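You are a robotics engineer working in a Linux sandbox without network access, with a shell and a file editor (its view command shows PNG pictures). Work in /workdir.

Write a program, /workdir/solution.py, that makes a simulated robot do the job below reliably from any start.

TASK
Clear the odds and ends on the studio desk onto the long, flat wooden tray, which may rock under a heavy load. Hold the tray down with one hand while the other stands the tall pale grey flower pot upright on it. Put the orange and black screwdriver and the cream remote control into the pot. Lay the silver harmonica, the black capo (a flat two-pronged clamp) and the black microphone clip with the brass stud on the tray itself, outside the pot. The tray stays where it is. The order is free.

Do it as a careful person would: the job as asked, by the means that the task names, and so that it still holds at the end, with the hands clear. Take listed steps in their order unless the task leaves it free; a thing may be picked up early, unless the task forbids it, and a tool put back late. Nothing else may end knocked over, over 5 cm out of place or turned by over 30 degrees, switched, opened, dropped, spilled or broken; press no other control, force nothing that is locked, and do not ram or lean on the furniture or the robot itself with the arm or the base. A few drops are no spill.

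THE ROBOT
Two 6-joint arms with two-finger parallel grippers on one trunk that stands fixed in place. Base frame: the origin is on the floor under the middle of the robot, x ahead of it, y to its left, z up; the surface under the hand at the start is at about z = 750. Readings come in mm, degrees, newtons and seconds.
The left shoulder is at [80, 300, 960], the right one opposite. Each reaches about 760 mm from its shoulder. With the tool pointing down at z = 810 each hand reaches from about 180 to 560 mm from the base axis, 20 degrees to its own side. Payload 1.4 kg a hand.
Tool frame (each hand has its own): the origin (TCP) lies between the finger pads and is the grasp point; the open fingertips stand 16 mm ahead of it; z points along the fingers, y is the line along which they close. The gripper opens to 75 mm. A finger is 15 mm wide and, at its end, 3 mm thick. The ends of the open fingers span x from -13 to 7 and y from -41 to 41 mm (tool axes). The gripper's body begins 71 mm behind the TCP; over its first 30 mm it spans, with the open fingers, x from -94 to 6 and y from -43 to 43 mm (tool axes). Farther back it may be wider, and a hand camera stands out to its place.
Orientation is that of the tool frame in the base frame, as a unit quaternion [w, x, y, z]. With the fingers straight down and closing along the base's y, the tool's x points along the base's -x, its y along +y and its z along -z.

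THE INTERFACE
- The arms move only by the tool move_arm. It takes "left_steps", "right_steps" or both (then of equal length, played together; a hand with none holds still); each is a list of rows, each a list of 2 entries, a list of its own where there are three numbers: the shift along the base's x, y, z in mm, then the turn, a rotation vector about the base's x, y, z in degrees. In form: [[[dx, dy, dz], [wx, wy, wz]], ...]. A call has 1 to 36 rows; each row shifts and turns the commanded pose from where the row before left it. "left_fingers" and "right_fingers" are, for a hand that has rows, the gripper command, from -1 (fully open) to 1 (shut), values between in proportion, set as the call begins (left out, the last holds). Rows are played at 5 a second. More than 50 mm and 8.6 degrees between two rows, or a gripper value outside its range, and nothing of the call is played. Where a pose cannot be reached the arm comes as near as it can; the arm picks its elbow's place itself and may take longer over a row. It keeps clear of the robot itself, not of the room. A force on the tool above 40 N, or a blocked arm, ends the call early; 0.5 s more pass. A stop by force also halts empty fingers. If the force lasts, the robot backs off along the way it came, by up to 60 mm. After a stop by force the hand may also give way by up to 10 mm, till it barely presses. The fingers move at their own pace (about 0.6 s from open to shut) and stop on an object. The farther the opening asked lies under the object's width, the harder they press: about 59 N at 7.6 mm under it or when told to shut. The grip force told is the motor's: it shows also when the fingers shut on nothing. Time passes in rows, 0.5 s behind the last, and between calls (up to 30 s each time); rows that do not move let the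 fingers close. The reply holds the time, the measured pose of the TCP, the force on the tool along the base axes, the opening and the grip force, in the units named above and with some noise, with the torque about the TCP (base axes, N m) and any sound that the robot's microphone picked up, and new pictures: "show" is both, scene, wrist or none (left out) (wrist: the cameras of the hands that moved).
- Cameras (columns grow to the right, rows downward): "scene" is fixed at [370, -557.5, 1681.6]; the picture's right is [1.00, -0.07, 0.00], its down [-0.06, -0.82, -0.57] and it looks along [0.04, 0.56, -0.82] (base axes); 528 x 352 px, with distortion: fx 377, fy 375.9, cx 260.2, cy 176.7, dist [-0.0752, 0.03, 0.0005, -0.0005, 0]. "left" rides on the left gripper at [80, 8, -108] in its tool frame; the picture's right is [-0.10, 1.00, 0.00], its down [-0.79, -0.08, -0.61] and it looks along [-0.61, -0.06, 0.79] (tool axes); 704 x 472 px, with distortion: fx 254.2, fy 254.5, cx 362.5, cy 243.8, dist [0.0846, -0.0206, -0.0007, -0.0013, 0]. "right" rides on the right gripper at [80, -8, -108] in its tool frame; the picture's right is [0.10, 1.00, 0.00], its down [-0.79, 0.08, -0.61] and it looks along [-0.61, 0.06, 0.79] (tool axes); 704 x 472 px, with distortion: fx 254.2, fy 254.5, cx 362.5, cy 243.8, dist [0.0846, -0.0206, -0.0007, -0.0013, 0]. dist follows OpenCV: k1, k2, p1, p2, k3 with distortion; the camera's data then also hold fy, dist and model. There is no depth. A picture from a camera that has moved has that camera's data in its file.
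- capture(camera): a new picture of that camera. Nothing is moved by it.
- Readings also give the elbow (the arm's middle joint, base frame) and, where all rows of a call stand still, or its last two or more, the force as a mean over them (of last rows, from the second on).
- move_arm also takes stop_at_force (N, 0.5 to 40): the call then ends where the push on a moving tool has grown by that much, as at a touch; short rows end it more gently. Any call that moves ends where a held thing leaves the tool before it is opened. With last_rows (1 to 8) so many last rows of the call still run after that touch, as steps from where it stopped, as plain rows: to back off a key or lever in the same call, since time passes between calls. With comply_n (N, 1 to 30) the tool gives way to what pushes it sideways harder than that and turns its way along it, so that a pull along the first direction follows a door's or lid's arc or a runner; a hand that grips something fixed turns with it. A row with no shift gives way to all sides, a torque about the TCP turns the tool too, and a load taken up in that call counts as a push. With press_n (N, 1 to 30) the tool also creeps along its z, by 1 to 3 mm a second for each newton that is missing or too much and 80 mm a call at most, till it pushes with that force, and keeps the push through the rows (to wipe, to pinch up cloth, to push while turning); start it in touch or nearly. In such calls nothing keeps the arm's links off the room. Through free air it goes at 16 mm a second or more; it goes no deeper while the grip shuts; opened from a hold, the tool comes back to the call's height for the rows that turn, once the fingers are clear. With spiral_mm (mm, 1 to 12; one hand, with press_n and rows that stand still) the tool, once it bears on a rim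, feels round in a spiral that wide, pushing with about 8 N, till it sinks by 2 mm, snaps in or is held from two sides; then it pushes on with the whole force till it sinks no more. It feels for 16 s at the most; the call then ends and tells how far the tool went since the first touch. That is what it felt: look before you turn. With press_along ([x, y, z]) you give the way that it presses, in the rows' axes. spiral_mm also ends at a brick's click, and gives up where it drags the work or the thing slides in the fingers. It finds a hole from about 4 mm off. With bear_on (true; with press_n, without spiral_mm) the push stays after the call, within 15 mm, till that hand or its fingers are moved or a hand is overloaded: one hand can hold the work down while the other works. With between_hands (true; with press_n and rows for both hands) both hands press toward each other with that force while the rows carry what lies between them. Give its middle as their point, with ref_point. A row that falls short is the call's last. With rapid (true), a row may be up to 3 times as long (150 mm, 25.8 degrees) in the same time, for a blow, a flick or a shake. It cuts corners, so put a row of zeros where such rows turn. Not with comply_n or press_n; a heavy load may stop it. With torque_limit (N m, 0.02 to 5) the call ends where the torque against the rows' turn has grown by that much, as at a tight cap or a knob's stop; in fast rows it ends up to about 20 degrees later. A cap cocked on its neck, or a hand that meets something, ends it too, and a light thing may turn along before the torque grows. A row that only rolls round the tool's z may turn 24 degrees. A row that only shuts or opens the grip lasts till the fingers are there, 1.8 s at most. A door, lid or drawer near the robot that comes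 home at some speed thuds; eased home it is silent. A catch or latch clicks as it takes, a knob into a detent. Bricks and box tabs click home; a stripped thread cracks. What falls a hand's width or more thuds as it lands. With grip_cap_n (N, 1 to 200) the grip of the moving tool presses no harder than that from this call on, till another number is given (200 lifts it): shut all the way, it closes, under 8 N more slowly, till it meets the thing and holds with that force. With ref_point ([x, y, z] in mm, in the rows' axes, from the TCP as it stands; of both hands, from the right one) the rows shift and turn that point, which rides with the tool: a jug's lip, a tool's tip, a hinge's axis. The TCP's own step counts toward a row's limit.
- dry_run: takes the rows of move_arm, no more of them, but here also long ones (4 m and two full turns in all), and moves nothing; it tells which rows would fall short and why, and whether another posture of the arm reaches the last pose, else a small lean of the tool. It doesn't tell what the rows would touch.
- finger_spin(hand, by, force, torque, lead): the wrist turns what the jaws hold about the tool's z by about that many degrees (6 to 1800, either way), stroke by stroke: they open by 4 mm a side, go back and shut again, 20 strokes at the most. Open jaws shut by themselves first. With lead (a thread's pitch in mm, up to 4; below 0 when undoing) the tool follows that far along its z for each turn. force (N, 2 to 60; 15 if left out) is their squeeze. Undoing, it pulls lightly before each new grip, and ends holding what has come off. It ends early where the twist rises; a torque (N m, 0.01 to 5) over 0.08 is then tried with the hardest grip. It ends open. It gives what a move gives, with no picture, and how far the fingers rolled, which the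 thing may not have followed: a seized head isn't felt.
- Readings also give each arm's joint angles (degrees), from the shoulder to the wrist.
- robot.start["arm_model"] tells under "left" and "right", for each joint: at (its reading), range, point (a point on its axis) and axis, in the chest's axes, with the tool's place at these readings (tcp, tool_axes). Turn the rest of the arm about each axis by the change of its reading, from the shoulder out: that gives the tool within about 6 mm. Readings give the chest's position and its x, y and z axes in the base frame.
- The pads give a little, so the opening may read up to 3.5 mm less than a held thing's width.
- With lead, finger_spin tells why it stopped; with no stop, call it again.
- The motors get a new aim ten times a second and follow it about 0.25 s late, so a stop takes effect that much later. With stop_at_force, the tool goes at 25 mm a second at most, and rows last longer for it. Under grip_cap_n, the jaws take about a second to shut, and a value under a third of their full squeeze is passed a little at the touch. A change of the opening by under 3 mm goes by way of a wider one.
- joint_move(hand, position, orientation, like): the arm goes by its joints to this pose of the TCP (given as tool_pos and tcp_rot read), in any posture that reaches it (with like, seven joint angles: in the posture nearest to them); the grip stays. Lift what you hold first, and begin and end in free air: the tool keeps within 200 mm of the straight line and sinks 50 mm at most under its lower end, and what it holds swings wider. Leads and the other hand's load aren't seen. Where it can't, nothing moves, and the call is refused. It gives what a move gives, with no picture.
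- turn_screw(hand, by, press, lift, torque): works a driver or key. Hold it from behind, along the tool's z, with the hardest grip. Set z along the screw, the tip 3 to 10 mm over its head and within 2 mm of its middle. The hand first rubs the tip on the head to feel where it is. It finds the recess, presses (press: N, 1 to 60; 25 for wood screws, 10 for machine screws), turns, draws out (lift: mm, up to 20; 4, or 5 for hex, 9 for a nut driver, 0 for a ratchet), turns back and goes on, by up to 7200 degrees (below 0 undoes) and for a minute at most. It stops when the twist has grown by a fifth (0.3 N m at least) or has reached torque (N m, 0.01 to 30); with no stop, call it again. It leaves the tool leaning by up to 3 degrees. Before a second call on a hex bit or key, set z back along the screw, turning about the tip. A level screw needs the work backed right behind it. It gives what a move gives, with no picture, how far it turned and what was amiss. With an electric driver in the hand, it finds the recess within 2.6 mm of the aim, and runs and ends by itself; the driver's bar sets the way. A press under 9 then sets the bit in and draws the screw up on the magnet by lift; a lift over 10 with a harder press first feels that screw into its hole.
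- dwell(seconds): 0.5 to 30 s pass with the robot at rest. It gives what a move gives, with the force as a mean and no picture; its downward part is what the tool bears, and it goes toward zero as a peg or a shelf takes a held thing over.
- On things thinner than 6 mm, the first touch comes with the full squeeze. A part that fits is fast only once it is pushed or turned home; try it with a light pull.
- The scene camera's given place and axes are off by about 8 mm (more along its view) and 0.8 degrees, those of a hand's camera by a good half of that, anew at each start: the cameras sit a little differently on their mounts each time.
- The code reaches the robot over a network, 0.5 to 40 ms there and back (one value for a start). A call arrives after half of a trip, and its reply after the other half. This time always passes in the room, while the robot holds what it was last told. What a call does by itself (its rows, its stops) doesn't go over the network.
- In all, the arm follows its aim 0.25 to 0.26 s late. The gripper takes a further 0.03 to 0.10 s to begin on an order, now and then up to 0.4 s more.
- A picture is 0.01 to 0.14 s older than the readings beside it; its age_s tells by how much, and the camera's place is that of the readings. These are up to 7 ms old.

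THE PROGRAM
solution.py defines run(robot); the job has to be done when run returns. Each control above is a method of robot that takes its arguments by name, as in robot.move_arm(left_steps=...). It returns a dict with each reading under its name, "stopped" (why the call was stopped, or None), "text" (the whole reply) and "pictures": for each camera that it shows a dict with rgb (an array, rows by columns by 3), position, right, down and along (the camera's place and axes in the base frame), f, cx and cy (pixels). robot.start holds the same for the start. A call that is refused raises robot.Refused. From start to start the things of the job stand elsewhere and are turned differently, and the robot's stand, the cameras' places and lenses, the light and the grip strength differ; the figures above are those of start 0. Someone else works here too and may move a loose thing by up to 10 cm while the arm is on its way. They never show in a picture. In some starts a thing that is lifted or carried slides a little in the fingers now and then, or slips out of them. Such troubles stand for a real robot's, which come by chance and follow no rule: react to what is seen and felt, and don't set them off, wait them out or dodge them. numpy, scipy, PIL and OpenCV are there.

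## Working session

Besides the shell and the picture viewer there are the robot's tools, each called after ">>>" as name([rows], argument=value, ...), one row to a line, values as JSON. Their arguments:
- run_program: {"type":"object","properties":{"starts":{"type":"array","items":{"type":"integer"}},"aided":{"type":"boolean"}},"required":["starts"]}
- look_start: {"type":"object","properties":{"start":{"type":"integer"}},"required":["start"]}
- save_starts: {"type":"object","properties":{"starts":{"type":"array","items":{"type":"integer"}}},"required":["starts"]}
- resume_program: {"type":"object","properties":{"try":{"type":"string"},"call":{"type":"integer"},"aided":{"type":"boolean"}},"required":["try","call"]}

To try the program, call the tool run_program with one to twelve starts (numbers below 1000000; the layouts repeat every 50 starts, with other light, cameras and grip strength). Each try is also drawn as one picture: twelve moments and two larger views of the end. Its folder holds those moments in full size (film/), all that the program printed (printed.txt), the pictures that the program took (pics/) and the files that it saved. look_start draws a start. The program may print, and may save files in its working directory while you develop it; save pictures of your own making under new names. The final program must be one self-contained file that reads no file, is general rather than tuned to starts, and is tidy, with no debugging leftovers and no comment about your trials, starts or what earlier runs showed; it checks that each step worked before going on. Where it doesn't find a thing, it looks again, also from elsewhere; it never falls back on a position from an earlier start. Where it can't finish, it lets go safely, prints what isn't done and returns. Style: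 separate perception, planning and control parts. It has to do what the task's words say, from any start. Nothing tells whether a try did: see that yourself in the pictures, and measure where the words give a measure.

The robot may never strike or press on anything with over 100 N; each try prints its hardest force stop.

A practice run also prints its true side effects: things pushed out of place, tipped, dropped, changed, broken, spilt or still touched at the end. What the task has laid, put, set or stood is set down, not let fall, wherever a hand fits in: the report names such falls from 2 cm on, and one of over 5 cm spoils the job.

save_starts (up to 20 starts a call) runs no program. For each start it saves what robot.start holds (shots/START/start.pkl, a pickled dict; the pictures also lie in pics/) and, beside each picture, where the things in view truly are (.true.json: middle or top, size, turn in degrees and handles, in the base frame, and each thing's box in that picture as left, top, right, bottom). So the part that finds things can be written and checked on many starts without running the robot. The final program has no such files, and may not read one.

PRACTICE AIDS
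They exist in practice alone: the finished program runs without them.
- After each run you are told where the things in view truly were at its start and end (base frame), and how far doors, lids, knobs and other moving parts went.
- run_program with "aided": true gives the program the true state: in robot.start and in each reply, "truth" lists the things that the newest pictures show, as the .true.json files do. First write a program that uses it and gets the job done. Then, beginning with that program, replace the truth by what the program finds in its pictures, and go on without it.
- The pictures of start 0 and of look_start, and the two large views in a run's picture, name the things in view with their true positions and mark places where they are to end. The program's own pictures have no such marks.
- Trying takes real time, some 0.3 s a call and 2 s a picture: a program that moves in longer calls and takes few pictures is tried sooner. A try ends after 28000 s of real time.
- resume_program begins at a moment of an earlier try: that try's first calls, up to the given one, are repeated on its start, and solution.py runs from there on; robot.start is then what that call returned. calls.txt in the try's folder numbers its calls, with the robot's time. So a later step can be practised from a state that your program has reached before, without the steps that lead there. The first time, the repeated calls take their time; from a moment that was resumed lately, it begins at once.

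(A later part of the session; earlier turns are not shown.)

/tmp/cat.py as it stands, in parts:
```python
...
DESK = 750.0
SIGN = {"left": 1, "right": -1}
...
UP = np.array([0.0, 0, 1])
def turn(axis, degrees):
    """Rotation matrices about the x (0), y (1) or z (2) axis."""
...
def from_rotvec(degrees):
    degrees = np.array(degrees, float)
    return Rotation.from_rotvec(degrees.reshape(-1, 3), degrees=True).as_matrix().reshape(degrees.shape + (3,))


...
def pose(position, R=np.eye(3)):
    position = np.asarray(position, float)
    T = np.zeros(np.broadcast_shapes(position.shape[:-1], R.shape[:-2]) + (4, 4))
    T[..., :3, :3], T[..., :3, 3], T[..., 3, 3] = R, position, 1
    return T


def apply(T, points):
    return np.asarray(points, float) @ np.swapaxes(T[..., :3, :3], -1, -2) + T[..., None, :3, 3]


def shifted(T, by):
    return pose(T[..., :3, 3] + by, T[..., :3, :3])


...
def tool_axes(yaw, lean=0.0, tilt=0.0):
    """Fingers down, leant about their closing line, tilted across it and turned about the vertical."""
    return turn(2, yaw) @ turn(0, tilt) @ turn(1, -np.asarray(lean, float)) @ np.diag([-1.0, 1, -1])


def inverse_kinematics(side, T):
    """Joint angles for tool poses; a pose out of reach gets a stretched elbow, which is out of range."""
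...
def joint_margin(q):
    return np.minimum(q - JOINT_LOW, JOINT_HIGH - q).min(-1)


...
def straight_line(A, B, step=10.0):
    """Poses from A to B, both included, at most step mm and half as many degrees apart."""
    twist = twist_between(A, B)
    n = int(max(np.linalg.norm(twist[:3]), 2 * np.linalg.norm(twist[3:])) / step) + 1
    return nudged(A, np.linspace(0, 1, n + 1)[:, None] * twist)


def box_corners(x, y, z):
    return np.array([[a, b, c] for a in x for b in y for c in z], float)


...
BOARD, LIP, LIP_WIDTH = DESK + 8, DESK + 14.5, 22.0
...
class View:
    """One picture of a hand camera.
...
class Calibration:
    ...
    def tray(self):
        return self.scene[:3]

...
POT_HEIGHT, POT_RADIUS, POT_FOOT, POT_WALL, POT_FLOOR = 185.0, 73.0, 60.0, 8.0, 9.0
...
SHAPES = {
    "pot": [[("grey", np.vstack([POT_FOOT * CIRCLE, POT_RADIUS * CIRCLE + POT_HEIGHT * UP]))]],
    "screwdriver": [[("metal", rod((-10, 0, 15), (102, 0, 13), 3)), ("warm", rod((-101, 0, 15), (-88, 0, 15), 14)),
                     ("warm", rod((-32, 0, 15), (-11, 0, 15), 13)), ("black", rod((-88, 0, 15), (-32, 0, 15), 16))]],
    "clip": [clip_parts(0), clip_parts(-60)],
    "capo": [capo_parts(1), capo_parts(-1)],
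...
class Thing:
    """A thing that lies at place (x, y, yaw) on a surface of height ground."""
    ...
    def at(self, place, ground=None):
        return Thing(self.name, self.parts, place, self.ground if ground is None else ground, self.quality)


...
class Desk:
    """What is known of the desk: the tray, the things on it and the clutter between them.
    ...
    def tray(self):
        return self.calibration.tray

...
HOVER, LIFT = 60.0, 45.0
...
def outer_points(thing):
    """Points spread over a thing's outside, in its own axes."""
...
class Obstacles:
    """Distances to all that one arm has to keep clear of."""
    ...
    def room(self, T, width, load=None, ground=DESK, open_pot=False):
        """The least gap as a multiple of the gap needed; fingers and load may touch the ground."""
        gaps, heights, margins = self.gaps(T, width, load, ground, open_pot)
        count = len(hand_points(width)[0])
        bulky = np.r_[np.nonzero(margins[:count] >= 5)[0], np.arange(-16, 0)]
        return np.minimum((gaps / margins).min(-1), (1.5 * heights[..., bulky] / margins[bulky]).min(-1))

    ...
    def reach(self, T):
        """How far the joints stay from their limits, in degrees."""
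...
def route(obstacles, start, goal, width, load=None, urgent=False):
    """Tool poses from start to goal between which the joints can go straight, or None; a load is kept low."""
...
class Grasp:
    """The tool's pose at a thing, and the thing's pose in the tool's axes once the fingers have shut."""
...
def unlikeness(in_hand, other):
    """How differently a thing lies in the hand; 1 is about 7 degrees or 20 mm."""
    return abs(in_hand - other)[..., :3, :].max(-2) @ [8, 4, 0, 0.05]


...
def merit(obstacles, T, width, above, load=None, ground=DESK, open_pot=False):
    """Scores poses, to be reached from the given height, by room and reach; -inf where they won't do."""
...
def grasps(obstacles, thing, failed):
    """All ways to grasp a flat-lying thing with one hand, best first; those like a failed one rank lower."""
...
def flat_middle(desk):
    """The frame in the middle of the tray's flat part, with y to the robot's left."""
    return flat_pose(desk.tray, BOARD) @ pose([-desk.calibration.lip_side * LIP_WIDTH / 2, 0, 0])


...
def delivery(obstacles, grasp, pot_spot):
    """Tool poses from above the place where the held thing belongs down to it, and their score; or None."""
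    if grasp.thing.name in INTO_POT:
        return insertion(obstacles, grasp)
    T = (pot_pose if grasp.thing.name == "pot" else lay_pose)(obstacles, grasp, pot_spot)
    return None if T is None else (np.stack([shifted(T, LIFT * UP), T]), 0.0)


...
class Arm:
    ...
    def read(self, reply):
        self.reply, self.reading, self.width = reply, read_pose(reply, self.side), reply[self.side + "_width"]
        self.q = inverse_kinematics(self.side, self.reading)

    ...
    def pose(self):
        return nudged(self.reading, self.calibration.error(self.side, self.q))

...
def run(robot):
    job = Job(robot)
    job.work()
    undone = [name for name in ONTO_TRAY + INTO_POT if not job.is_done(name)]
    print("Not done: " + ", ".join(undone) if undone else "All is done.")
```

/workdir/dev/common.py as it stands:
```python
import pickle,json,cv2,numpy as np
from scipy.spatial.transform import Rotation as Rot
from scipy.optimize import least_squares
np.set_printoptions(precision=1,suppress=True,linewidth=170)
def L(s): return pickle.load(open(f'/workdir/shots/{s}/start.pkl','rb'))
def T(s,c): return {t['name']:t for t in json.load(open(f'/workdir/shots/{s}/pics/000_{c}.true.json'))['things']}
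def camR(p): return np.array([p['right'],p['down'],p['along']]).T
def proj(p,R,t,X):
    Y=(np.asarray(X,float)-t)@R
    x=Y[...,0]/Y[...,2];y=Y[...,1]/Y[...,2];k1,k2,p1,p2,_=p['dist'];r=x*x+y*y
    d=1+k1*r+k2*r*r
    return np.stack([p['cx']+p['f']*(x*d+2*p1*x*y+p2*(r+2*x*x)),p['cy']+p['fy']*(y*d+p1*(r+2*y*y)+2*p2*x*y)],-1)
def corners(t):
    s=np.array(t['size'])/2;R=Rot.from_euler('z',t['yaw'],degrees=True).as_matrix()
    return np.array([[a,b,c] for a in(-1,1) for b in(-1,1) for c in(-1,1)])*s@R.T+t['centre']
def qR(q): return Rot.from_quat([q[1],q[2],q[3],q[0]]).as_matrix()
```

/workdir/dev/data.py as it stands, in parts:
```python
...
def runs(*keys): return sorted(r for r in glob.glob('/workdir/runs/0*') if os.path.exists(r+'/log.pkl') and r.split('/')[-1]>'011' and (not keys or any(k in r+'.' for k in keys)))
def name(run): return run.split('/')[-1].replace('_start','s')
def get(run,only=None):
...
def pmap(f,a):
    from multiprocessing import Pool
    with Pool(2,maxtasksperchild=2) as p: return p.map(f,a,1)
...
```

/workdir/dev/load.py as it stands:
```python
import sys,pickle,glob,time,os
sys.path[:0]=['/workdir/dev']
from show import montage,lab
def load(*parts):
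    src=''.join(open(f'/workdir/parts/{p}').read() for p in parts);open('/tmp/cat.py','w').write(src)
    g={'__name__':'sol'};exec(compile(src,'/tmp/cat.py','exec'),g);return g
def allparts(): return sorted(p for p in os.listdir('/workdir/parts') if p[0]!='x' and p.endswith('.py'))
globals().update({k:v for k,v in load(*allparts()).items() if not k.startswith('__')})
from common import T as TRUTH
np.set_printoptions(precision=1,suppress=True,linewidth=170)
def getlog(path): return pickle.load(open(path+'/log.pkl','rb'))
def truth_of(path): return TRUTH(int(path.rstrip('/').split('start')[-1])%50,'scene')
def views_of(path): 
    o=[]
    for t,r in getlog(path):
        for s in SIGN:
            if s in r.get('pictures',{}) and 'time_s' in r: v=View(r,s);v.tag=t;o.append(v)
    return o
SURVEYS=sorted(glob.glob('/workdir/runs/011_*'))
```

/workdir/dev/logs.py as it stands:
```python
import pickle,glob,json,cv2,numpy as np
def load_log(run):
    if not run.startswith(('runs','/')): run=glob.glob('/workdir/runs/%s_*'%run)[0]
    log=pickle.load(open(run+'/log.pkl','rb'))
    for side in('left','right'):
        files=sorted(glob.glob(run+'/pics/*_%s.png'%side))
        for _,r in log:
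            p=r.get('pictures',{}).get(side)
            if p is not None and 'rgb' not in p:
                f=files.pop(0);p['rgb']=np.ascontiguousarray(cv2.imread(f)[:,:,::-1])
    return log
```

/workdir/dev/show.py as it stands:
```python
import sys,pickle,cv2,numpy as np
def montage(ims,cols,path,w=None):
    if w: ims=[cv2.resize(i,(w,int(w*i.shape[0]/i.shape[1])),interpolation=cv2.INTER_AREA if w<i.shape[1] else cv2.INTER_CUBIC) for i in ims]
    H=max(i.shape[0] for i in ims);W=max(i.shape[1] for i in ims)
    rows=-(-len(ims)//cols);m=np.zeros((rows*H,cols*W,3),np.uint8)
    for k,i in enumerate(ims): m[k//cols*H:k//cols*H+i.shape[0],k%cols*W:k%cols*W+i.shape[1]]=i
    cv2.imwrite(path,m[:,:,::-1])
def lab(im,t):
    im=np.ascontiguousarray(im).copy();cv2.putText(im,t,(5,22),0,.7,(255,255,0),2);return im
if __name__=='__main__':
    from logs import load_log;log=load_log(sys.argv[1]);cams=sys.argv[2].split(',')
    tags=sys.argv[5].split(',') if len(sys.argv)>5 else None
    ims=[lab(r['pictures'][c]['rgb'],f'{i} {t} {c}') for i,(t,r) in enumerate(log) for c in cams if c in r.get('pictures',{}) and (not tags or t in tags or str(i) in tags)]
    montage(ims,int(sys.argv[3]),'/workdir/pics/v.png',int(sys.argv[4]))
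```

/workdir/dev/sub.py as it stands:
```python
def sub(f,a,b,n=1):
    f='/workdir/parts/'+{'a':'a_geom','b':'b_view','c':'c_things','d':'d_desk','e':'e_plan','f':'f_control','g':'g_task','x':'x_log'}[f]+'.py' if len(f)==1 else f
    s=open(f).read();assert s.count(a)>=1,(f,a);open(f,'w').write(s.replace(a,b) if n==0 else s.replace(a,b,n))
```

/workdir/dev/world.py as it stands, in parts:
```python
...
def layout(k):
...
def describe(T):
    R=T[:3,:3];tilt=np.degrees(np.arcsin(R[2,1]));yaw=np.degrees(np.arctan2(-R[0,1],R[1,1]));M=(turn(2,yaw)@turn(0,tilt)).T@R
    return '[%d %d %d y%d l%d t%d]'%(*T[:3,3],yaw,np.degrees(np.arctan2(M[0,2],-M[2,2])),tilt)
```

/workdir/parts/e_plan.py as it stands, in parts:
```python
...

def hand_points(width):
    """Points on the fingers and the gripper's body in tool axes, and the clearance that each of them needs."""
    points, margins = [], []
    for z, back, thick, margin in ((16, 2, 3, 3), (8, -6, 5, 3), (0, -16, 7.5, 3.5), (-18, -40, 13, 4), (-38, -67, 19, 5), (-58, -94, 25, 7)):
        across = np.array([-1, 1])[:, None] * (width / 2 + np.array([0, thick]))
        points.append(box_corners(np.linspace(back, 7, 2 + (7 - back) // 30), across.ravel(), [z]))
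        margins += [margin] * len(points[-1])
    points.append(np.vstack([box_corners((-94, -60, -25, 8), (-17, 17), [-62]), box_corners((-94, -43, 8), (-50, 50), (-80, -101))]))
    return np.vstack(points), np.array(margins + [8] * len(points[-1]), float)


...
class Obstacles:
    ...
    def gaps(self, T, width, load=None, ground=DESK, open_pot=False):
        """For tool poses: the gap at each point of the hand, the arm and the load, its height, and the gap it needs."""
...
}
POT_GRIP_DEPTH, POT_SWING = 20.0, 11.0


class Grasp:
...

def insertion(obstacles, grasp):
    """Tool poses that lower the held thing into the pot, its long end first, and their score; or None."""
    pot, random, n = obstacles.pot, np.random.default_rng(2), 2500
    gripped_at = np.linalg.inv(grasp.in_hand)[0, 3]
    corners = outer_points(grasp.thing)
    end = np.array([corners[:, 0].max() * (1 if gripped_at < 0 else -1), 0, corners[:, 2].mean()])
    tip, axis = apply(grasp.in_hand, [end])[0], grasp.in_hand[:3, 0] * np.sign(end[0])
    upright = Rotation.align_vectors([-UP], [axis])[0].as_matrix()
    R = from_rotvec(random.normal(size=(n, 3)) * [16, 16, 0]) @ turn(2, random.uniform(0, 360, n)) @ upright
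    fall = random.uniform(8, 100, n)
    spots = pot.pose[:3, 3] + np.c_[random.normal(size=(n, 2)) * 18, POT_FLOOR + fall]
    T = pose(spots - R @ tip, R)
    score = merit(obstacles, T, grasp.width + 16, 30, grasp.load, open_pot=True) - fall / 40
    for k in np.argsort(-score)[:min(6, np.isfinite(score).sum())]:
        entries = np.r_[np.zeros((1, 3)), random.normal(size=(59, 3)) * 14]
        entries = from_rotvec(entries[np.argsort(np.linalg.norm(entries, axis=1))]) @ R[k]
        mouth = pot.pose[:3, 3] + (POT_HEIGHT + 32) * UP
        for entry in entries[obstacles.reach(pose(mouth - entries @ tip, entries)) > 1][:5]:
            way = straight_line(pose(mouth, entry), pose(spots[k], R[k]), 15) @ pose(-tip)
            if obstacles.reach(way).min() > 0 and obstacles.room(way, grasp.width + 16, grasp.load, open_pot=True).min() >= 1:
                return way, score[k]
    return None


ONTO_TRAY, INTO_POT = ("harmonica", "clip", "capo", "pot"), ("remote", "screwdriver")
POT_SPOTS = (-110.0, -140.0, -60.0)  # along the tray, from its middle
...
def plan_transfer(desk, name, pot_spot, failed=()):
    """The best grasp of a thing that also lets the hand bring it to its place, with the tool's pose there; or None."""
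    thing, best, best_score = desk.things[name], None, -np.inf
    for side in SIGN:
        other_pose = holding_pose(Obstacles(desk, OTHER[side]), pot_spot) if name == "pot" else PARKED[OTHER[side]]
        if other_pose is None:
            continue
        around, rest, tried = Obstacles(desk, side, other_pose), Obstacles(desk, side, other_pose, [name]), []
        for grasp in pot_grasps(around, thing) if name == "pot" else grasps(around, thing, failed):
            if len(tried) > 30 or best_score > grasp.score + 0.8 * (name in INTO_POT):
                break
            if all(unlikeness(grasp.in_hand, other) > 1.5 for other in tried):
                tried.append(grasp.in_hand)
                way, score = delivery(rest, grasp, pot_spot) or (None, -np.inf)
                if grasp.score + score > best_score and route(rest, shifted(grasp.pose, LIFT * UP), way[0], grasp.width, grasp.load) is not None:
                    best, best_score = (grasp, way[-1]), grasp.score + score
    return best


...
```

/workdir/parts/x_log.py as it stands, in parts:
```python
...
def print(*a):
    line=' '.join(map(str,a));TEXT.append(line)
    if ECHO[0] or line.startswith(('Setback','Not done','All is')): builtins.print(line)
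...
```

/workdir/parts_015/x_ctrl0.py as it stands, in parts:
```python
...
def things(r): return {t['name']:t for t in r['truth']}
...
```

```bash
cd /workdir/dev && export OMP_NUM_THREADS=1 OPENBLAS_NUM_THREADS=1 && cat > surv.py <<'EOF'
# the survey's result on logged tries, against the truth
from data import *
import world
def one(run):
    log=load_log(run);V=[View(r,s) for t,r in log for s in SIGN if s in r.get('pictures',{})][:8] if 0 else [View(r,s) for r,s in [(r,s) for t,r in log for s in SIGN if s in r.get('pictures',{})][:8]]
    t0=time.time();D=Desk(V);L=world.layout(int(run.split('start')[-1])%50);o=D.tray[:2]-L.tray[:2]
    return '%s %ds lost=%s '%(name(run),time.time()-t0,sorted(D.lost))+' '.join('%s %.2f(%d)'%(n[:4],t.quality,np.linalg.norm(t.place[:2]-o-L.things[n].place[:2])) for n,t in D.things.items())
if __name__=='__main__': print('\n'.join(pmap(one,runs(*sys.argv[1:]))))
EOF
time python surv.py
```

```text
011s23 27s lost=[] pot 0.71(1) scre 0.71(0) clip 0.74(0) capo 0.86(0) remo 0.87(1) harm 0.68(1) tabl 0.95(6)
011s36 26s lost=[] pot 0.62(3) scre 0.67(4) clip 0.66(1) capo 0.76(2) remo 0.79(2) harm 0.66(3) tabl 0.91(3)
011s39 26s lost=[] pot 0.74(1) scre 0.56(4) clip 0.75(0) capo 0.85(0) remo 0.85(0) harm 0.63(2) tabl 0.87(6)
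011s4 26s lost=[] pot 0.62(3) scre 0.61(3) clip 0.65(1) capo 0.77(2) remo 0.80(1) harm 0.68(2) tabl 0.90(6)
011s44 28s lost=[] pot 0.70(2) scre 0.72(2) clip 0.70(4) capo 0.85(0) remo 0.83(1) harm 0.72(1) tabl 0.94(7)
011s9 27s lost=[] pot 0.70(2) scre 0.74(2) clip 0.80(0) capo 0.84(0) remo 0.88(1) harm 0.75(0) tabl 0.95(10)
013s5 28s lost=[] pot 0.70(5) scre 0.71(5) clip 0.77(1) capo 0.81(0) remo 0.86(1) harm 0.72(2) tabl 0.90(10)
014s1 27s lost=['capo'] pot 0.69(2) scre 0.66(4) clip 0.73(2) capo 0.63(1) remo 0.78(1) harm 0.72(1) tabl 0.94(12)
014s3 27s lost=[] pot 0.70(1) scre 0.65(4) clip 0.72(0) capo 0.78(2) remo 0.87(1) harm 0.70(3) tabl 0.93(5)
014s4 27s lost=[] pot 0.61(2) scre 0.61(4) clip 0.66(1) capo 0.79(1) remo 0.80(1) harm 0.68(2) tabl 0.87(5)
014s9 27s lost=[] pot 0.71(1) scre 0.75(1) clip 0.80(0) capo 0.84(0) remo 0.89(0) harm 0.75(0) tabl 0.95(10)
015s1 27s lost=[] pot 0.68(2) scre 0.66(3) clip 0.67(1) capo 0.64(1) remo 0.79(2) harm 0.72(1) tabl 0.94(12)
015s10 28s lost=['harmonica'] pot 0.74(0) scre 0.66(4) clip 0.76(0) capo 0.81(0) remo 0.86(1) harm 0.60(2) tabl 0.94(7)
015s25 29s lost=[] pot 0.71(1) scre 0.74(3) clip 0.76(0) capo 0.85(1) remo 0.77(1) harm 0.74(0) tabl 0.96(11)
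015s36 24s lost=[] pot 0.62(4) scre 0.66(3) clip 0.65(1) capo 0.75(2) remo 0.79(2) harm 0.66(1) tabl 0.91(6)
015s39 25s lost=[] pot 0.74(1) scre 0.55(6) clip 0.75(0) capo 0.85(0) remo 0.84(0) harm 0.63(3) tabl 0.87(5)
015s44 21s lost=[] pot 0.71(0) scre 0.73(0) clip 0.70(4) capo 0.85(0) remo 0.83(1) harm 0.72(1) tabl 0.95(6)
real	4m4.269s
user	7m26.756s
sys	0m10.720s
```

```bash
cd /workdir/dev && export OMP_NUM_THREADS=1 OPENBLAS_NUM_THREADS=1 && cat > gap.py <<'EOF'
from load import *
import world,sys
D=world.layout(int(sys.argv[1]));import builtins
for n in('harmonica','clip','capo'): D.things.pop(n)
D.things['pot']=D.things['pot'].at([*apply(flat_middle(D),[[4,float(sys.argv[2]),0]])[0,:2],0],BOARD)
name=sys.argv[3];t=D.things[name];print(t.place,D.things['pot'].place)
for side in SIGN:
    A,Rr=Obstacles(D,side),Obstacles(D,side,None,[name]);tried=[];G=list(grasps(A,t,()));print(side,len(G))
    for g in G:
        if len(tried)>12: break
        if all(unlikeness(g.in_hand,o)>1.5 for o in tried):
            tried.append(g.in_hand);w=delivery(Rr,g,-110);print('%.2f'%g.score,world.describe(g.pose),np.linalg.inv(g.in_hand)[:3,3],w and (world.describe(w[0][-1]),round(w[1],2),route(Rr,shifted(g.pose,LIFT*UP),w[0][0],g.width,g.load) is not None))
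EOF
python gap.py 10 -110 remote; python - <<'EOF'
from common import T
import numpy as np
for k in range(50):
    t={}
    for c in('left','right','scene'): t.update(T(k,c))
    o=np.array(t['capo']['centre'][:2])-[574,-48]
    print(k,*['%s(%d,%d,%d)'%(n[:2],*(np.array(t[n]['centre'][:2])-o),t[n]['yaw']) for n in('remote control','harmonica','microphone clip')],end=' | ' if k%2==0 else '\n')
EOF
```

```text
[ 385. -315.   90.] [ 465. -120.    0.]
left 0
right 2745
3.03 [385 -359 766 y90 l0 t0] [-44.3   0.   16. ] None
3.00 [385 -271 765 y-90 l-6 t0] [43.3 -0.  15.7] None
2.99 [385 -361 767 y90 l12 t0] [-46.2   0.   17.1] None
2.94 [385 -351 767 y-90 l18 t0] [-36.9   0.   17.4] None
2.94 [385 -278 767 y90 l18 t0] [36.9  0.  17.4] None
2.85 [385 -284 766 y-90 l0 t0] [30.3 -0.  16. ] None
2.84 [385 -344 765 y90 l-6 t0] [-29.3   0.   15.7] None
2.80 [383 -346 768 y90 l6 t-4] [-31.3   1.1  18.9] None
2.77 [385 -350 767 y-90 l29 t0] [-35.3   0.   17.4] None
2.77 [385 -279 767 y90 l29 t0] [35.3  0.  17.4] None
2.76 [383 -338 769 y-90 l12 t4] [-23.8   1.1  19.4] None
2.76 [383 -291 769 y90 l12 t-4] [23.8  1.1 19.4] None
2.74 [384 -268 767 y-80 l12 t0] [46.1  0.7 17.1] None
0 re(401,-301,-3) ha(385,269,-90) mi(578,252,-96) | 1 re(374,-300,170) ha(389,252,162) mi(500,252,-90)
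2 re(378,-427,-171) ha(404,261,-174) mi(509,259,179) | 3 re(387,-307,3) ha(385,269,-90) mi(500,252,-90)
4 re(400,-305,4) ha(398,243,178) mi(500,252,-90) | 5 re(378,-395,6) ha(385,269,-90) mi(500,252,-90)
6 re(386,-301,164) ha(385,269,-90) mi(500,252,-90) | 7 re(372,-330,169) ha(385,269,-90) mi(591,259,-132)
8 re(379,-341,153) ha(385,269,-90) mi(606,261,143) | 9 re(385,-315,0) ha(385,269,-90) mi(500,252,-90)
10 re(385,-315,0) ha(367,341,-93) mi(500,252,-90) | 11 re(398,-345,-174) ha(385,269,-90) mi(500,252,-90)
12 re(384,-413,25) ha(385,269,-90) mi(518,263,179) | 13 re(373,-378,1) ha(402,254,161) mi(500,252,-90)
14 re(380,-316,27) ha(385,269,-90) mi(500,252,-90) | 15 re(384,-356,-177) ha(385,269,-90) mi(511,256,99)
16 re(382,-349,-27) ha(385,269,-90) mi(518,264,-90) | 17 re(385,-377,-22) ha(385,269,-90) mi(443,257,82)
18 re(385,-315,0) ha(427,262,16) mi(582,250,-174) | 19 re(376,-368,179) ha(385,269,-90) mi(535,250,94)
20 re(380,-364,153) ha(385,269,-90) mi(482,254,-83) | 21 re(385,-315,0) ha(385,269,-90) mi(458,251,1)
22 re(402,-318,179) ha(385,269,-90) mi(450,256,-102) | 23 re(370,-310,-179) ha(393,265,13) mi(500,252,-90)
24 re(385,-315,0) ha(385,269,-90) mi(597,252,-179) | 25 re(384,-326,-15) ha(385,269,-90) mi(456,254,99)
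26 re(385,-315,0) ha(403,269,-171) mi(500,252,-90) | 27 re(386,-355,165) ha(404,276,-1) mi(500,252,-90)
28 re(385,-315,0) ha(362,348,90) mi(428,257,-89) | 29 re(385,-315,0) ha(385,269,-90) mi(607,258,-55)
30 re(382,-299,-175) ha(385,269,-90) mi(500,252,-90) | 31 re(378,-350,-11) ha(385,269,-90) mi(446,256,-95)
32 re(376,-306,-169) ha(401,256,-13) mi(563,262,62) | 33 re(384,-342,-173) ha(385,269,-90) mi(479,261,174)
34 re(381,-305,-168) ha(404,251,10) mi(500,252,-90) | 35 re(389,-375,163) ha(385,269,-90) mi(500,252,-90)
36 re(385,-315,0) ha(385,269,-90) mi(590,262,169) | 37 re(385,-315,0) ha(390,263,-173) mi(500,252,-90)
38 re(385,-356,3) ha(385,269,-90) mi(514,257,75) | 39 re(377,-360,-159) ha(385,269,-90) mi(470,234,-93)
40 re(376,-317,-9) ha(385,269,-90) mi(560,260,-172) | 41 re(381,-347,179) ha(385,269,-90) mi(590,263,-96)
42 re(382,-340,2) ha(385,269,-90) mi(562,268,-98) | 43 re(378,-391,-14) ha(385,269,-90) mi(571,251,87)
44 re(391,-362,-13) ha(408,263,3) mi(622,243,65) | 45 re(389,-304,4) ha(403,268,-176) mi(573,257,14)
46 re(373,-361,-172) ha(388,254,-2) mi(500,252,-90) | 47 re(385,-315,0) ha(385,269,-90) mi(580,262,146)
48 re(403,-404,-1) ha(385,269,-90) mi(626,223,-113) | 49 re(389,-330,164) ha(385,269,-90) mi(486,257,-75)
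```

```bash
cd /workdir/dev && export OMP_NUM_THREADS=1 OPENBLAS_NUM_THREADS=1 && cat > gap2.py <<'EOF'
from load import *
import world,sys
D=world.layout(int(sys.argv[1]))
for n in('harmonica','clip','capo'): D.things.pop(n)
D.things['pot']=D.things['pot'].at([*apply(flat_middle(D),[[4,float(sys.argv[2]),0]])[0,:2],0],BOARD)
name=sys.argv[3];t=D.things[name];side=sys.argv[4]
A,obstacles=Obstacles(D,side),Obstacles(D,side,None,[name]);tried=[]
for grasp in grasps(A,t,()):
    if len(tried)>5: break
    if not all(unlikeness(grasp.in_hand,o)>1.5 for o in tried): continue
    tried.append(grasp.in_hand)
    pot, random, n = obstacles.pot, np.random.default_rng(2), 2500
    gripped_at = np.linalg.inv(grasp.in_hand)[0, 3]
    corners = outer_points(grasp.thing)
    end = np.array([corners[:, 0].max() * (1 if gripped_at < 0 else -1), 0, corners[:, 2].mean()])
    tip, axis = apply(grasp.in_hand, [end])[0], grasp.in_hand[:3, 0] * np.sign(end[0])
    upright = Rotation.align_vectors([-UP], [axis])[0].as_matrix()
    R = from_rotvec(random.normal(size=(n, 3)) * [16, 16, 0]) @ turn(2, random.uniform(0, 360, n)) @ upright
    fall = random.uniform(8, 100, n)
    spots = pot.pose[:3, 3] + np.c_[random.normal(size=(n, 2)) * 18, POT_FLOOR + fall]
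    T = pose(spots - R @ tip, R)
    score = merit(obstacles, T, grasp.width + 16, 30, grasp.load, open_pot=True) - fall / 40
    rm=obstacles.room(T,grasp.width+16,grasp.load,open_pot=True)>=1
    print(world.describe(grasp.pose),axis,'reach',(obstacles.reach(T)>1).sum(),'room',rm.sum(),'minfall',fall[rm].min() if rm.any() else None,'both',np.isfinite(score).sum(),[world.describe(T[k]) for k in np.argsort(-score)[:min(3,np.isfinite(score).sum())]])
EOF
python gap2.py 10 -110 remote right;  python gap2.py 10 -140 remote right
```

```text
[385 -359 766 y90 l0 t0] [-1.  0.  0.] reach 75 room 0 minfall None both 0 []
[385 -271 765 y-90 l-6 t0] [-1.   0.  -0.1] reach 47 room 0 minfall None both 0 []
[385 -361 767 y90 l12 t0] [-1.   0.   0.2] reach 167 room 0 minfall None both 0 []
[385 -351 767 y-90 l18 t0] [ 1.  -0.  -0.3] reach 139 room 0 minfall None both 0 []
[385 -278 767 y90 l18 t0] [ 1.  -0.  -0.3] reach 139 room 0 minfall None both 0 []
[385 -284 766 y-90 l0 t0] [-1.  0. -0.] reach 78 room 0 minfall None both 0 []
[385 -359 766 y90 l0 t0] [-1.  0.  0.] reach 67 room 0 minfall None both 0 []
[385 -361 767 y90 l12 t0] [-1.   0.   0.2] reach 171 room 0 minfall None both 0 []
[385 -351 767 y-90 l18 t0] [ 1.  -0.  -0.3] reach 137 room 0 minfall None both 0 []
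[383 -346 768 y90 l6 t-4] [-1.   0.   0.1] reach 122 room 0 minfall None both 0 []
[385 -350 767 y-90 l29 t0] [ 0.9 -0.  -0.5] reach 43 room 0 minfall None both 0 []
[383 -338 769 y-90 l12 t4] [ 1.  -0.  -0.2] reach 202 room 0 minfall None both 0 []
```

```bash
cd /workdir/dev && export OMP_NUM_THREADS=1 OPENBLAS_NUM_THREADS=1 && cat >> gap2.py <<'EOF'
    ok=obstacles.reach(T)>1;G,H,M=obstacles.gaps(T[ok],grasp.width+16,grasp.load,open_pot=True);r=(G/M).min(1);nh=len(hand_points(50)[0])
    for k in np.argsort(-r)[:3]: j=np.argmin(G[k]/M);print('   ',world.describe(T[ok][k]),'fall %d'%fall[ok][k],'r %.2f'%r[k],j,nh,len(M),M[j],hand_points(50)[0][j] if j<nh else grasp.load[j-nh] if j<len(M)-16 else j-len(M)+16)
    if len(tried)>2: break
EOF
python gap2.py 10 -110 remote right; python -c "
from load import *
print(outer_points(Thing('remote',SHAPES['remote'][0],[0,0,0],0)).shape)"; diff <(sed -n '/^def insertion/,/^ONTO/p' ../parts/e_plan.py) <(sed -n '/^def insertion/,/^ONTO/p' ../parts_015/e_plan.py)
```

```text
[385 -359 766 y90 l0 t0] [-1.  0.  0.] reach 75 room 0 minfall None both 0 []
    [468 -115 889 y141 l-76 t-8] fall 24 r 0.00 39 92 138 5.0 [-67.  44. -38.]
    [429 -161 903 y118 l-66 t-22] fall 48 r 0.00 26 92 138 4.0 [-40.  25. -18.]
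    [434 -160 928 y135 l-79 t-31] fall 75 r 0.00 10 92 138 3.0 [-6. 25.  8.]
[385 -271 765 y-90 l-6 t0] [-1.   0.  -0.1] reach 47 room 0 minfall None both 0 []
    [519 -81 877 y-88 l-61 t-29] fall 34 r 0.00 0 92 138 3.0 [  2. -25.  16.]
    [429 -161 902 y118 l-72 t-22] fall 48 r 0.00 26 92 138 4.0 [-40.  25. -18.]
    [418 -114 875 y-85 l-78 t36] fall 31 r 0.00 8 92 138 3.0 [ -6. -25.   8.]
[385 -361 767 y90 l12 t0] [-1.   0.   0.2] reach 167 room 0 minfall None both 0 []
    [466 -121 940 y135 l-75 t12] fall 74 r 0.00 38 92 138 5.0 [-67.  25. -38.]
    [402 -140 947 y-91 l-72 t16] fall 83 r 0.00 43 92 138 5.0 [-42.3  44.  -38. ]
    [459 -145 957 y130 l-71 t-14] fall 91 r 0.00 39 92 138 5.0 [-67.  44. -38.]
(30, 3)
```

```bash
cd /workdir/dev && export OMP_NUM_THREADS=1 OPENBLAS_NUM_THREADS=1 && python - <<'EOF'
from sub import sub
s=open('/workdir/parts/e_plan.py').read();a=s.index('def insertion(');b=s.index('ONTO_TRAY, INTO_POT =')
s=s[:a]+'''def depth_in_pot(grasp, T):
    """How far above the pot's foot each tool pose has to stay, lowered straight down, for hand and load to clear the pot."""
    hand, margins = hand_points(grasp.width + 16, np.arange(-58, 17, 8.2))
    camera = box_corners((10, 35, 60, 85, 102), (-22, 0, 22), (-92, -112, -134))
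    points, margins = apply(T, np.vstack([hand, camera, grasp.load])), np.r_[margins, [8] * len(camera), [8] * len(grasp.load)] + 2
    radius = np.linalg.norm(points[..., :2], axis=-1)
    below = np.interp(radius + margins + POT_WALL, [POT_FOOT, POT_RADIUS], [POT_FLOOR, POT_HEIGHT])
    return (np.where(radius - margins > POT_RADIUS, 0, below) + margins - points[..., 2]).max(-1)


def insertion(obstacles, grasp):
    """Tool poses that lower the held thing into the pot, its long end first, and their score; or None."""
    pot, random, n = obstacles.pot, np.random.default_rng(2), 900
    corners = outer_points(grasp.thing)
    end = np.array([corners[:, 0].max() * (1 if np.linalg.inv(grasp.in_hand)[0, 3] < 0 else -1), 0, corners[:, 2].mean()])
    tip, axis = apply(grasp.in_hand, [end])[0], grasp.in_hand[:3, 0] * np.sign(end[0])
    slant = MAX_SLANT[grasp.thing.name] * np.sqrt(random.random(n))
    R = from_rotvec(slant[:, None] * turn(2, random.uniform(0, 360, n))[..., 0]) @ Rotation.align_vectors([-UP], [axis])[0].as_matrix()
    T = pose((random.normal(size=(n, 3)) * 16 - R @ tip / 2) * [1, 1, 0], R)
    T[:, 2, 3] = depth_in_pot(grasp, T)
    fall = apply(T, [tip])[:, 0, 2] - POT_FLOOR
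    cost = np.where(fall < MAX_FALL, fall / 40 + slant / 80, np.inf)
    likely = np.argsort(cost)[:min(60, np.isfinite(cost).sum())]
    if not len(likely):
        return None
    yaws = np.arange(0, 360, 15) + random.uniform(0, 15, (len(likely), 1))
    T = (pose(pot.pose[:3, 3], turn(2, yaws)) @ T[likely, None]).reshape(-1, 4, 4)
    score = merit(obstacles, T, grasp.width + 16, 50, grasp.load, open_pot=True) - np.repeat(cost[likely], yaws.shape[1])
    for k in np.argsort(-score)[:min(8, np.isfinite(score).sum())]:
        entries = np.r_[np.zeros((1, 3)), random.normal(size=(59, 3)) * 14]
        entries = from_rotvec(entries[np.argsort(np.linalg.norm(entries, axis=1))]) @ T[k, :3, :3]
        lowest = T[k] @ pose(tip)
        mouth = np.r_[(lowest[:2, 3] + pot.place[:2]) / 2, pot.ground + POT_HEIGHT + 32]
        for entry in entries[obstacles.reach(pose(mouth - entries @ tip, entries)) > 1][:5]:
            way = straight_line(pose(mouth, entry), lowest, 15) @ pose(-tip)
            if obstacles.reach(way).min() > 0 and obstacles.room(way, grasp.width + 16, grasp.load, open_pot=True).min() >= 1:
                return way, score[k]
    return None


'''+s[b:]
s=s.replace('''def hand_points(width):
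    """Points on the fingers and the gripper's body in tool axes, and the clearance that each of them needs."""
    points, margins = [], []
    for z, back, thick, margin in ((16, 2, 3, 3), (8, -6, 5, 3), (0, -16, 7.5, 3.5), (-18, -40, 13, 4), (-38, -67, 19, 5), (-58, -94, 25, 7)):
''','''# Sections of a finger: their place along the tool's z, the x of their back, their thickness, and the clearance they need.
FINGER = np.array([(-58, -94, 25, 7), (-38, -67, 19, 5), (-18, -40, 13, 4), (0, -16, 7.5, 3.5), (8, -6, 5, 3), (16, 2, 3, 3)])


def hand_points(width, levels=FINGER[:, 0]):
    """Points on the fingers and the gripper's body in tool axes, and the clearance that each of them needs."""
    points, margins = [], []
    for z, back, thick, margin in zip(*[np.interp(levels, FINGER[:, 0], column) for column in FINGER.T]):
''').replace('2 + (7 - back) // 30','2 + int(7 - back) // 30')
s=s.replace('''POT_GRIP_DEPTH, POT_SWING = 20.0, 11.0
''','''POT_GRIP_DEPTH, POT_SWING = 20.0, 11.0
MAX_SLANT, MAX_FALL = {"remote": 38.0, "screwdriver": 26.0}, 110.0  # of a thing that is let go in the pot, which the hand can't enter
''')
open('/workdir/parts/e_plan.py','w').write(s)
EOF
cat > gap.py <<'EOF'
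from load import *
import world,sys
D=world.layout(int(sys.argv[1]));import builtins
for n in('harmonica','clip','capo'): D.things.pop(n)
D.things['pot']=D.things['pot'].at([*apply(flat_middle(D),[[4,float(sys.argv[2]),0]])[0,:2],0],BOARD)
name=sys.argv[3];t=D.things[name];print(t.place,D.things['pot'].place)
for side in SIGN:
    A,Rr=Obstacles(D,side),Obstacles(D,side,None,[name]);tried=[];G=list(grasps(A,t,()));print(side,len(G));t0=time.time()
    for g in G:
        if len(tried)>int(sys.argv[4]): break
        if all(unlikeness(g.in_hand,o)>3 for o in tried):
            tried.append(g.in_hand);w=delivery(Rr,g,-110)
            if w: print('%.2f'%g.score,world.describe(g.pose),np.linalg.inv(g.in_hand)[:3,3],world.describe(w[0][0]),world.describe(w[0][-1]),round(w[1],2),'fall %d'%(apply(w[0][-1],g.load)[:,2].min()-767),'slant %d'%np.degrees(np.arccos(abs((w[0][-1]@g.in_hand)[2,0]))))
    print(len(tried),time.time()-t0)
EOF
python gap.py 10 -110 remote 30;python gap.py 10 -110 screwdriver 14
```

```text
[ 385. -315.   90.] [ 465. -120.    0.]
left 0
0 1.6689300537109375e-06
right 2745
2.94 [385 -351 767 y-90 l18 t0] [-36.9   0.   17.4] [471 -87 1056 y90 l72 t0] [478 -99 958 y90 l72 t0] -1.39 fall 106 slant 35
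2.94 [385 -278 767 y90 l18 t0] [36.9  0.  17.4] [471 -87 1056 y90 l72 t0] [478 -99 958 y90 l72 t0] -1.39 fall 106 slant 35
2.64 [385 -323 766 y-90 l6 t0] [-8.7  0.  16.6] [481 -116 1035 y8 l66 t0] [475 -117 937 y8 l66 t0] -1.67 fall 106 slant 29
2.64 [385 -306 766 y90 l6 t0] [ 8.7  0.  16.6] [481 -116 1035 y8 l66 t0] [475 -117 937 y8 l66 t0] -1.67 fall 106 slant 29
1.18 [381 -359 769 y-100 l-29 t12] [-44.2   3.2  19.4] [456 -100 1072 y91 l40 t-6] [465 -100 910 y99 l40 t-1] 0.09 fall 42 slant 19
16 0.8057317733764648
[580. 100. -90.] [ 465. -120.    0.]
left 1290
2.73 [578 181 769 y-90 l18 t4] [-81.8  -1.1  19.6] [391 -121 1139 y67 l-58 t-23] [428 -98 988 y62 l-64 t-16] 0.31 fall 46 slant 17
2.65 [577 180 770 y-90 l0 t8] [-80.4  -2.2  20.3] [388 -128 1134 y66 l-69 t-23] [422 -96 1019 y60 l-76 t-16] -1.12 fall 80 slant 21
2.65 [577 171 770 y90 l0 t-8] [-71.6  -2.2  20.3] [459 -122 1148 y15 l87 t5] [459 -91 955 y15 l82 t0] 0.97 fall 15 slant 7
2.56 [580 173 764 y100 l-18 t0] [-73.5   0.4  14.6] [465 -101 1150 y-15 l73 t-2] [468 -91 956 y-15 l73 t-2] 1.32 fall 14 slant 3
2.44 [577 170 771 y90 l17 t-8] [-70.2  -2.2  21.7] [481 -126 1145 y-87 l98 t-2] [489 -110 970 y-87 l98 t-2] 0.32 fall 31 slant 10
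2.21 [578 158 767 y90 l-29 t-8] [-58.8  -1.9  17.2] [454 -112 1133 y-3 l67 t-2] [480 -118 942 y4 l62 t-3] 1.3 fall 14 slant 4
2.07 [576 182 775 y-90 l29 t16] [-82.4  -4.   25.5] [401 -87 1146 y65 l-55 t-21] [437 -111 979 y68 l-51 t-7] 0.88 fall 29 slant 11
1.98 [576 142 771 y90 l-12 t-12] [-42.8  -3.2  21.6] [468 -120 1119 y-4 l69 t0] [486 -118 936 y-1 l58 t-1] 0.81 fall 29 slant 20
1.79 [572 180 779 y-90 l6 t28] [-80.9  -7.5  29.7] [394 -115 1142 y66 l-69 t-22] [453 -102 1019 y65 l-78 t-7] -0.43 fall 70 slant 9
1.62 [574 141 776 y90 l6 t-20] [-41.1  -5.5  26.6] [453 -126 1118 y-8 l91 t2] [442 -127 961 y-8 l91 t2] 0.18 fall 50 slant 5
1.44 [574 150 775 y-80 l11 t16] [-50.5  -5.2  25.3] [395 -107 1108 y56 l-56 t-25] [428 -93 988 y61 l-64 t-16] -0.48 fall 76 slant 21
1.23 [579 152 769 y-80 l36 t-4] [-52.7  -0.2  19.2] [415 -81 1117 y66 l-53 t-23] [449 -97 972 y68 l-49 t-8] 0.16 fall 52 slant 9
15 1.3297953605651855
right 5
1 0.03336286544799805
```

```bash
cd /workdir/dev && export OMP_NUM_THREADS=1 OPENBLAS_NUM_THREADS=1 && cat > gap3.py <<'EOF'
from load import *
t=Thing('remote',SHAPES['remote'][0],[0,0,0],DESK)
for x in (-42,-28):
  for lean in(-30,-18,0,18,30,42):
    R=tool_axes(0,lean);T=pose(np.array([x,0,DESK])-(R@[1.0,0,16]-6.6*R@[.5,0,1]),R);T[2,3]=DESK-(R[2]@hand_points(48)[0].T).min();grasp=Grasp('right',t,T,0,34,48,0)
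    out=[]
    for n,sp in((900,16),(6000,22)):
        random=np.random.default_rng(2);corners=outer_points(t)
        end = np.array([corners[:, 0].max() * (1 if np.linalg.inv(grasp.in_hand)[0, 3] < 0 else -1), 0, corners[:, 2].mean()])
        tip, axis = apply(grasp.in_hand, [end])[0], grasp.in_hand[:3, 0] * np.sign(end[0])
        slant = 38 * np.sqrt(random.random(n))
        R = from_rotvec(slant[:, None] * turn(2, random.uniform(0, 360, n))[..., 0]) @ Rotation.align_vectors([-UP], [axis])[0].as_matrix()
        off=random.normal(size=(n, 3)) * sp;T = pose((off - R @ tip / 2) * [1, 1, 0], R);T[:, 2, 3] = depth_in_pot(grasp, T)
        fall = apply(T, [tip])[:, 0, 2] - POT_FLOOR;k=np.argmin(fall);out.append('fall %d (n<110: %d) slant %d off %d toolz %d'%(fall[k],(fall<110).sum(),slant[k],np.hypot(*off[k,:2]),np.degrees(np.arccos(-R[k,2,2]))))
    print(x,lean,out)
EOF
python gap3.py
```

```text
-42 -30 ['fall 183 (n<110: 0) slant 36 off 35 toolz 97', 'fall 172 (n<110: 0) slant 36 off 72 toolz 88']
-42 -18 ['fall 172 (n<110: 0) slant 36 off 25 toolz 71', 'fall 166 (n<110: 0) slant 32 off 23 toolz 75']
-42 0 ['fall 136 (n<110: 0) slant 34 off 7 toolz 55', 'fall 130 (n<110: 0) slant 13 off 46 toolz 103']
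-42 18 ['fall 103 (n<110: 15) slant 35 off 19 toolz 36', 'fall 102 (n<110: 85) slant 37 off 8 toolz 34']
-42 30 ['fall 87 (n<110: 131) slant 34 off 7 toolz 25', 'fall 86 (n<110: 636) slant 35 off 4 toolz 24']
-42 42 ['fall 71 (n<110: 248) slant 35 off 7 toolz 14', 'fall 69 (n<110: 1198) slant 36 off 13 toolz 11']
-28 -30 ['fall 194 (n<110: 0) slant 36 off 35 toolz 97', 'fall 185 (n<110: 0) slant 37 off 37 toolz 92']
-28 -18 ['fall 174 (n<110: 0) slant 32 off 29 toolz 77', 'fall 173 (n<110: 0) slant 34 off 27 toolz 75']
-28 0 ['fall 142 (n<110: 0) slant 37 off 18 toolz 52', 'fall 138 (n<110: 0) slant 32 off 23 toolz 57']
-28 18 ['fall 114 (n<110: 0) slant 35 off 19 toolz 36', 'fall 113 (n<110: 0) slant 37 off 8 toolz 34']
-28 30 ['fall 99 (n<110: 39) slant 31 off 12 toolz 28', 'fall 97 (n<110: 169) slant 35 off 4 toolz 24']
-28 42 ['fall 84 (n<110: 133) slant 34 off 4 toolz 13', 'fall 82 (n<110: 596) slant 35 off 4 toolz 12']
```

```bash
cd /workdir/dev && export OMP_NUM_THREADS=1 OPENBLAS_NUM_THREADS=1 && python - <<'EOF'
from sub import sub
s=open('/workdir/parts/e_plan.py').read();a=s.index('    cost = np.where(fall < MAX_FALL');b=s.index('    for k in np.argsort(-score)[:min(8')
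s=s[:a]+'''    able = fall < MAX_FALL
    yaws = np.arange(0, 360, 15) + random.uniform(0, 15, (able.sum(), 1))
    T, cost = (pose(pot.pose[:3, 3], turn(2, yaws)) @ T[able, None]).reshape(-1, 4, 4), np.repeat((fall / 50 + slant / 80)[able], 24)
    reach = np.minimum(*[joint_margin(inverse_kinematics(obstacles.side, shifted(T, up * UP))) for up in (0, 50)])
    likely = np.argsort(np.where(reach > 2, cost - np.minimum(reach, 10) / 12, np.inf))[:min(200, (reach > 2).sum())]
    T = T[likely]
    score = merit(obstacles, T, grasp.width + 16, 50, grasp.load, open_pot=True) - cost[likely]
'''+s[b:]
open('/workdir/parts/e_plan.py','w').write(s)
sub('e','MAX_SLANT, MAX_FALL = {"remote": 38.0, "screwdriver": 26.0}, 110.0','MAX_SLANT, MAX_FALL = {"remote": 38.0, "screwdriver": 26.0}, 115.0')
sub('e','''            if len(tried) > 30 or best_score > grasp.score + 0.8 * (name in INTO_POT):''','''            if len(tried) > 40 or best_score > grasp.score + 1.0 * (name in INTO_POT):''')
sub('e','unlikeness(grasp.in_hand, other) > 1.5','unlikeness(grasp.in_hand, other) > (2.0 if name in INTO_POT else 1.5)')
EOF
sed -i 's/>3 for o/>2 for o/' gap.py; python gap.py 10 -110 remote 40;python gap.py 25 -110 remote 40
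```

```text
[ 385. -315.   90.] [ 465. -120.    0.]
left 0
0 1.430511474609375e-06
right 2745
2.99 [385 -361 767 y90 l12 t0] [-46.2   0.   17.1] [486 -145 1064 y134 l-43 t0] [474 -135 971 y134 l-43 t0] -1.08 fall 111 slant 34
2.94 [385 -351 767 y-90 l18 t0] [-36.9   0.   17.4] [488 -122 1059 y5 l77 t2] [474 -124 950 y5 l77 t2] -0.98 fall 94 slant 30
2.94 [385 -278 767 y90 l18 t0] [36.9  0.  17.4] [488 -122 1059 y5 l77 t2] [474 -124 950 y5 l77 t2] -0.98 fall 94 slant 30
2.74 [384 -268 767 y-80 l12 t0] [46.1  0.7 17.1] [467 -87 1064 y-90 l-43 t0] [469 -102 971 y-90 l-43 t0] -1.08 fall 111 slant 34
2.70 [383 -350 769 y-90 l29 t4] [-35.3   1.   19.6] [487 -113 1055 y15 l82 t-1] [467 -119 954 y15 l82 t-1] -1.36 fall 103 slant 37
2.64 [385 -323 766 y-90 l6 t0] [-8.7  0.  16.6] [480 -126 1035 y-27 l66 t0] [475 -124 937 y-27 l66 t0] -1.12 fall 106 slant 29
2.24 [383 -338 771 y-100 l11 t8] [-23.5   1.4  21.5] [472 -128 1052 y-9 l75 t0] [459 -133 949 y-9 l75 t0] -0.85 fall 102 slant 26
1.98 [383 -290 771 y100 l5 t-8] [24.4  1.6 21.1] [449 -126 1055 y-24 l84 t1] [435 -132 956 y-24 l84 t1] -0.79 fall 106 slant 11
1.81 [386 -305 768 y90 l0 t4] [ 9.7 -1.1 18.3] [484 -114 1037 y18 l60 t-1] [485 -117 939 y18 l60 t-1] -0.66 fall 105 slant 29
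1.37 [388 -352 772 y-90 l12 t-12] [-37.8  -3.3  22.3] [480 -121 1065 y24 l75 t0] [470 -133 949 y24 l75 t0] -0.58 fall 88 slant 26
1.37 [382 -324 772 y-100 l0 t12] [-9.2  2.9 22.5] [480 -112 1039 y25 l60 t-1] [482 -115 939 y25 l60 t-1] -0.65 fall 102 slant 29
1.20 [388 -277 772 y90 l12 t12] [37.8 -3.3 22.3] [478 -104 1063 y62 l71 t2] [472 -116 945 y62 l71 t2] -0.64 fall 86 slant 30
1.18 [381 -359 769 y-100 l-29 t12] [-44.2   3.2  19.4] [471 -116 1073 y40 l43 t2] [463 -119 921 y40 l43 t2] 0.34 fall 54 slant 17
1.15 [388 -292 772 y90 l24 t12] [22.1 -3.1 22.7] [483 -118 1048 y33 l79 t3] [474 -130 953 y33 l79 t3] -1.22 fall 109 slant 34
0.64 [389 -361 772 y100 l17 t12] [-46.5  -4.1  22.6] [463 -134 1077 y-90 l-64 t2] [466 -146 984 y-90 l-64 t2] -0.42 fall 113 slant 7
0.39 [380 -296 772 y-80 l29 t12] [18.1  4.1 22.6] [471 -127 1047 y138 l-30 t0] [467 -128 948 y137 l-25 t0] -0.91 fall 106 slant 34
39 1.8643608093261719
[ 334. -376.   75.] [ 415. -170.    0.]
left 0
0 1.9073486328125e-06
right 2468
3.08 [324 -410 767 y-105 l24 t0] [-36.1  -0.   17.5] [446 -178 1060 y56 l91 t14] [447 -193 966 y56 l91 t14] -1.08 fall 107 slant 26
2.68 [321 -419 762 y-114 l-29 t0] [-44.7   0.5  12.9] [421 -144 1069 y81 l37 t0] [425 -149 916 y81 l37 t0] 0.47 fall 52 slant 22
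2.65 [338 -353 769 y75 l18 t-4] [22.9  1.1 19.6] [434 -167 1048 y-28 l75 t-4] [425 -155 953 y-28 l75 t-4] -1.09 fall 109 slant 32
2.42 [338 -351 771 y75 l6 t-8] [24.7  2.2 21.1] [430 -167 1052 y-8 l68 t-4] [422 -167 945 y-8 l68 t-4] -0.77 fall 97 slant 27
2.16 [320 -416 769 y-114 l-17 t8] [-42.3   2.2  19. ] [421 -161 1073 y30 l60 t-1] [423 -156 937 y30 l60 t-1] 0.15 fall 70 slant 11
1.98 [321 -410 773 y-105 l17 t12] [-36.9   3.2  23.9] [433 -165 1063 y27 l77 t2] [422 -171 950 y27 l77 t2] -0.87 fall 91 slant 30
1.93 [329 -388 766 y-114 l-24 t4] [-13.5   1.3  16.1] [429 -175 1042 y-9 l43 t0] [427 -179 919 y-9 l43 t0] -0.3 fall 81 slant 22
1.92 [336 -366 766 y75 l0 t0] [ 9.7 -0.  16. ] [430 -185 1036 y-43 l60 t-1] [427 -187 939 y-43 l60 t-1] -0.72 fall 107 slant 29
1.85 [340 -340 773 y75 l24 t-12] [36.1  3.1 23.9] [422 -172 1065 y63 l90 t4] [414 -189 962 y63 l90 t4] -0.87 fall 100 slant 23
1.75 [345 -339 768 y85 l12 t4] [38.1 -1.8 18.9] [427 -189 1061 y-41 l71 t2] [417 -180 945 y-41 l71 t2] -0.68 fall 89 slant 30
1.67 [326 -399 771 y-114 l6 t8] [-24.4   1.6  21.1] [412 -154 1052 y81 l68 t-4] [411 -162 945 y81 l68 t-4] -0.77 fall 95 slant 27
1.58 [331 -398 773 y-105 l18 t-12] [-22.9  -3.2  23.9] [409 -175 1053 y-25 l84 t4] [393 -168 956 y-25 l84 t4] -1.01 fall 106 slant 23
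0.89 [328 -385 772 y-114 l-5 t12] [-10.1   3.   22.2] [421 -178 1041 y-38 l61 t0] [419 -181 935 y-38 l61 t0] -0.66 fall 98 slant 22
0.65 [325 -392 773 y65 l29 t-12] [-18.1   4.1  23.8] [423 -148 1043 y-98 l-20 t-1] [419 -162 948 y-86 l-25 t0] -0.88 fall 105 slant 34
0.63 [318 -423 771 y65 l41 t-8] [-49.6   3.1  21. ] [392 -147 1073 y-82 l-21 t11] [406 -154 947 y-81 l-21 t4] -0.05 fall 75 slant 26
41 1.869652271270752
```

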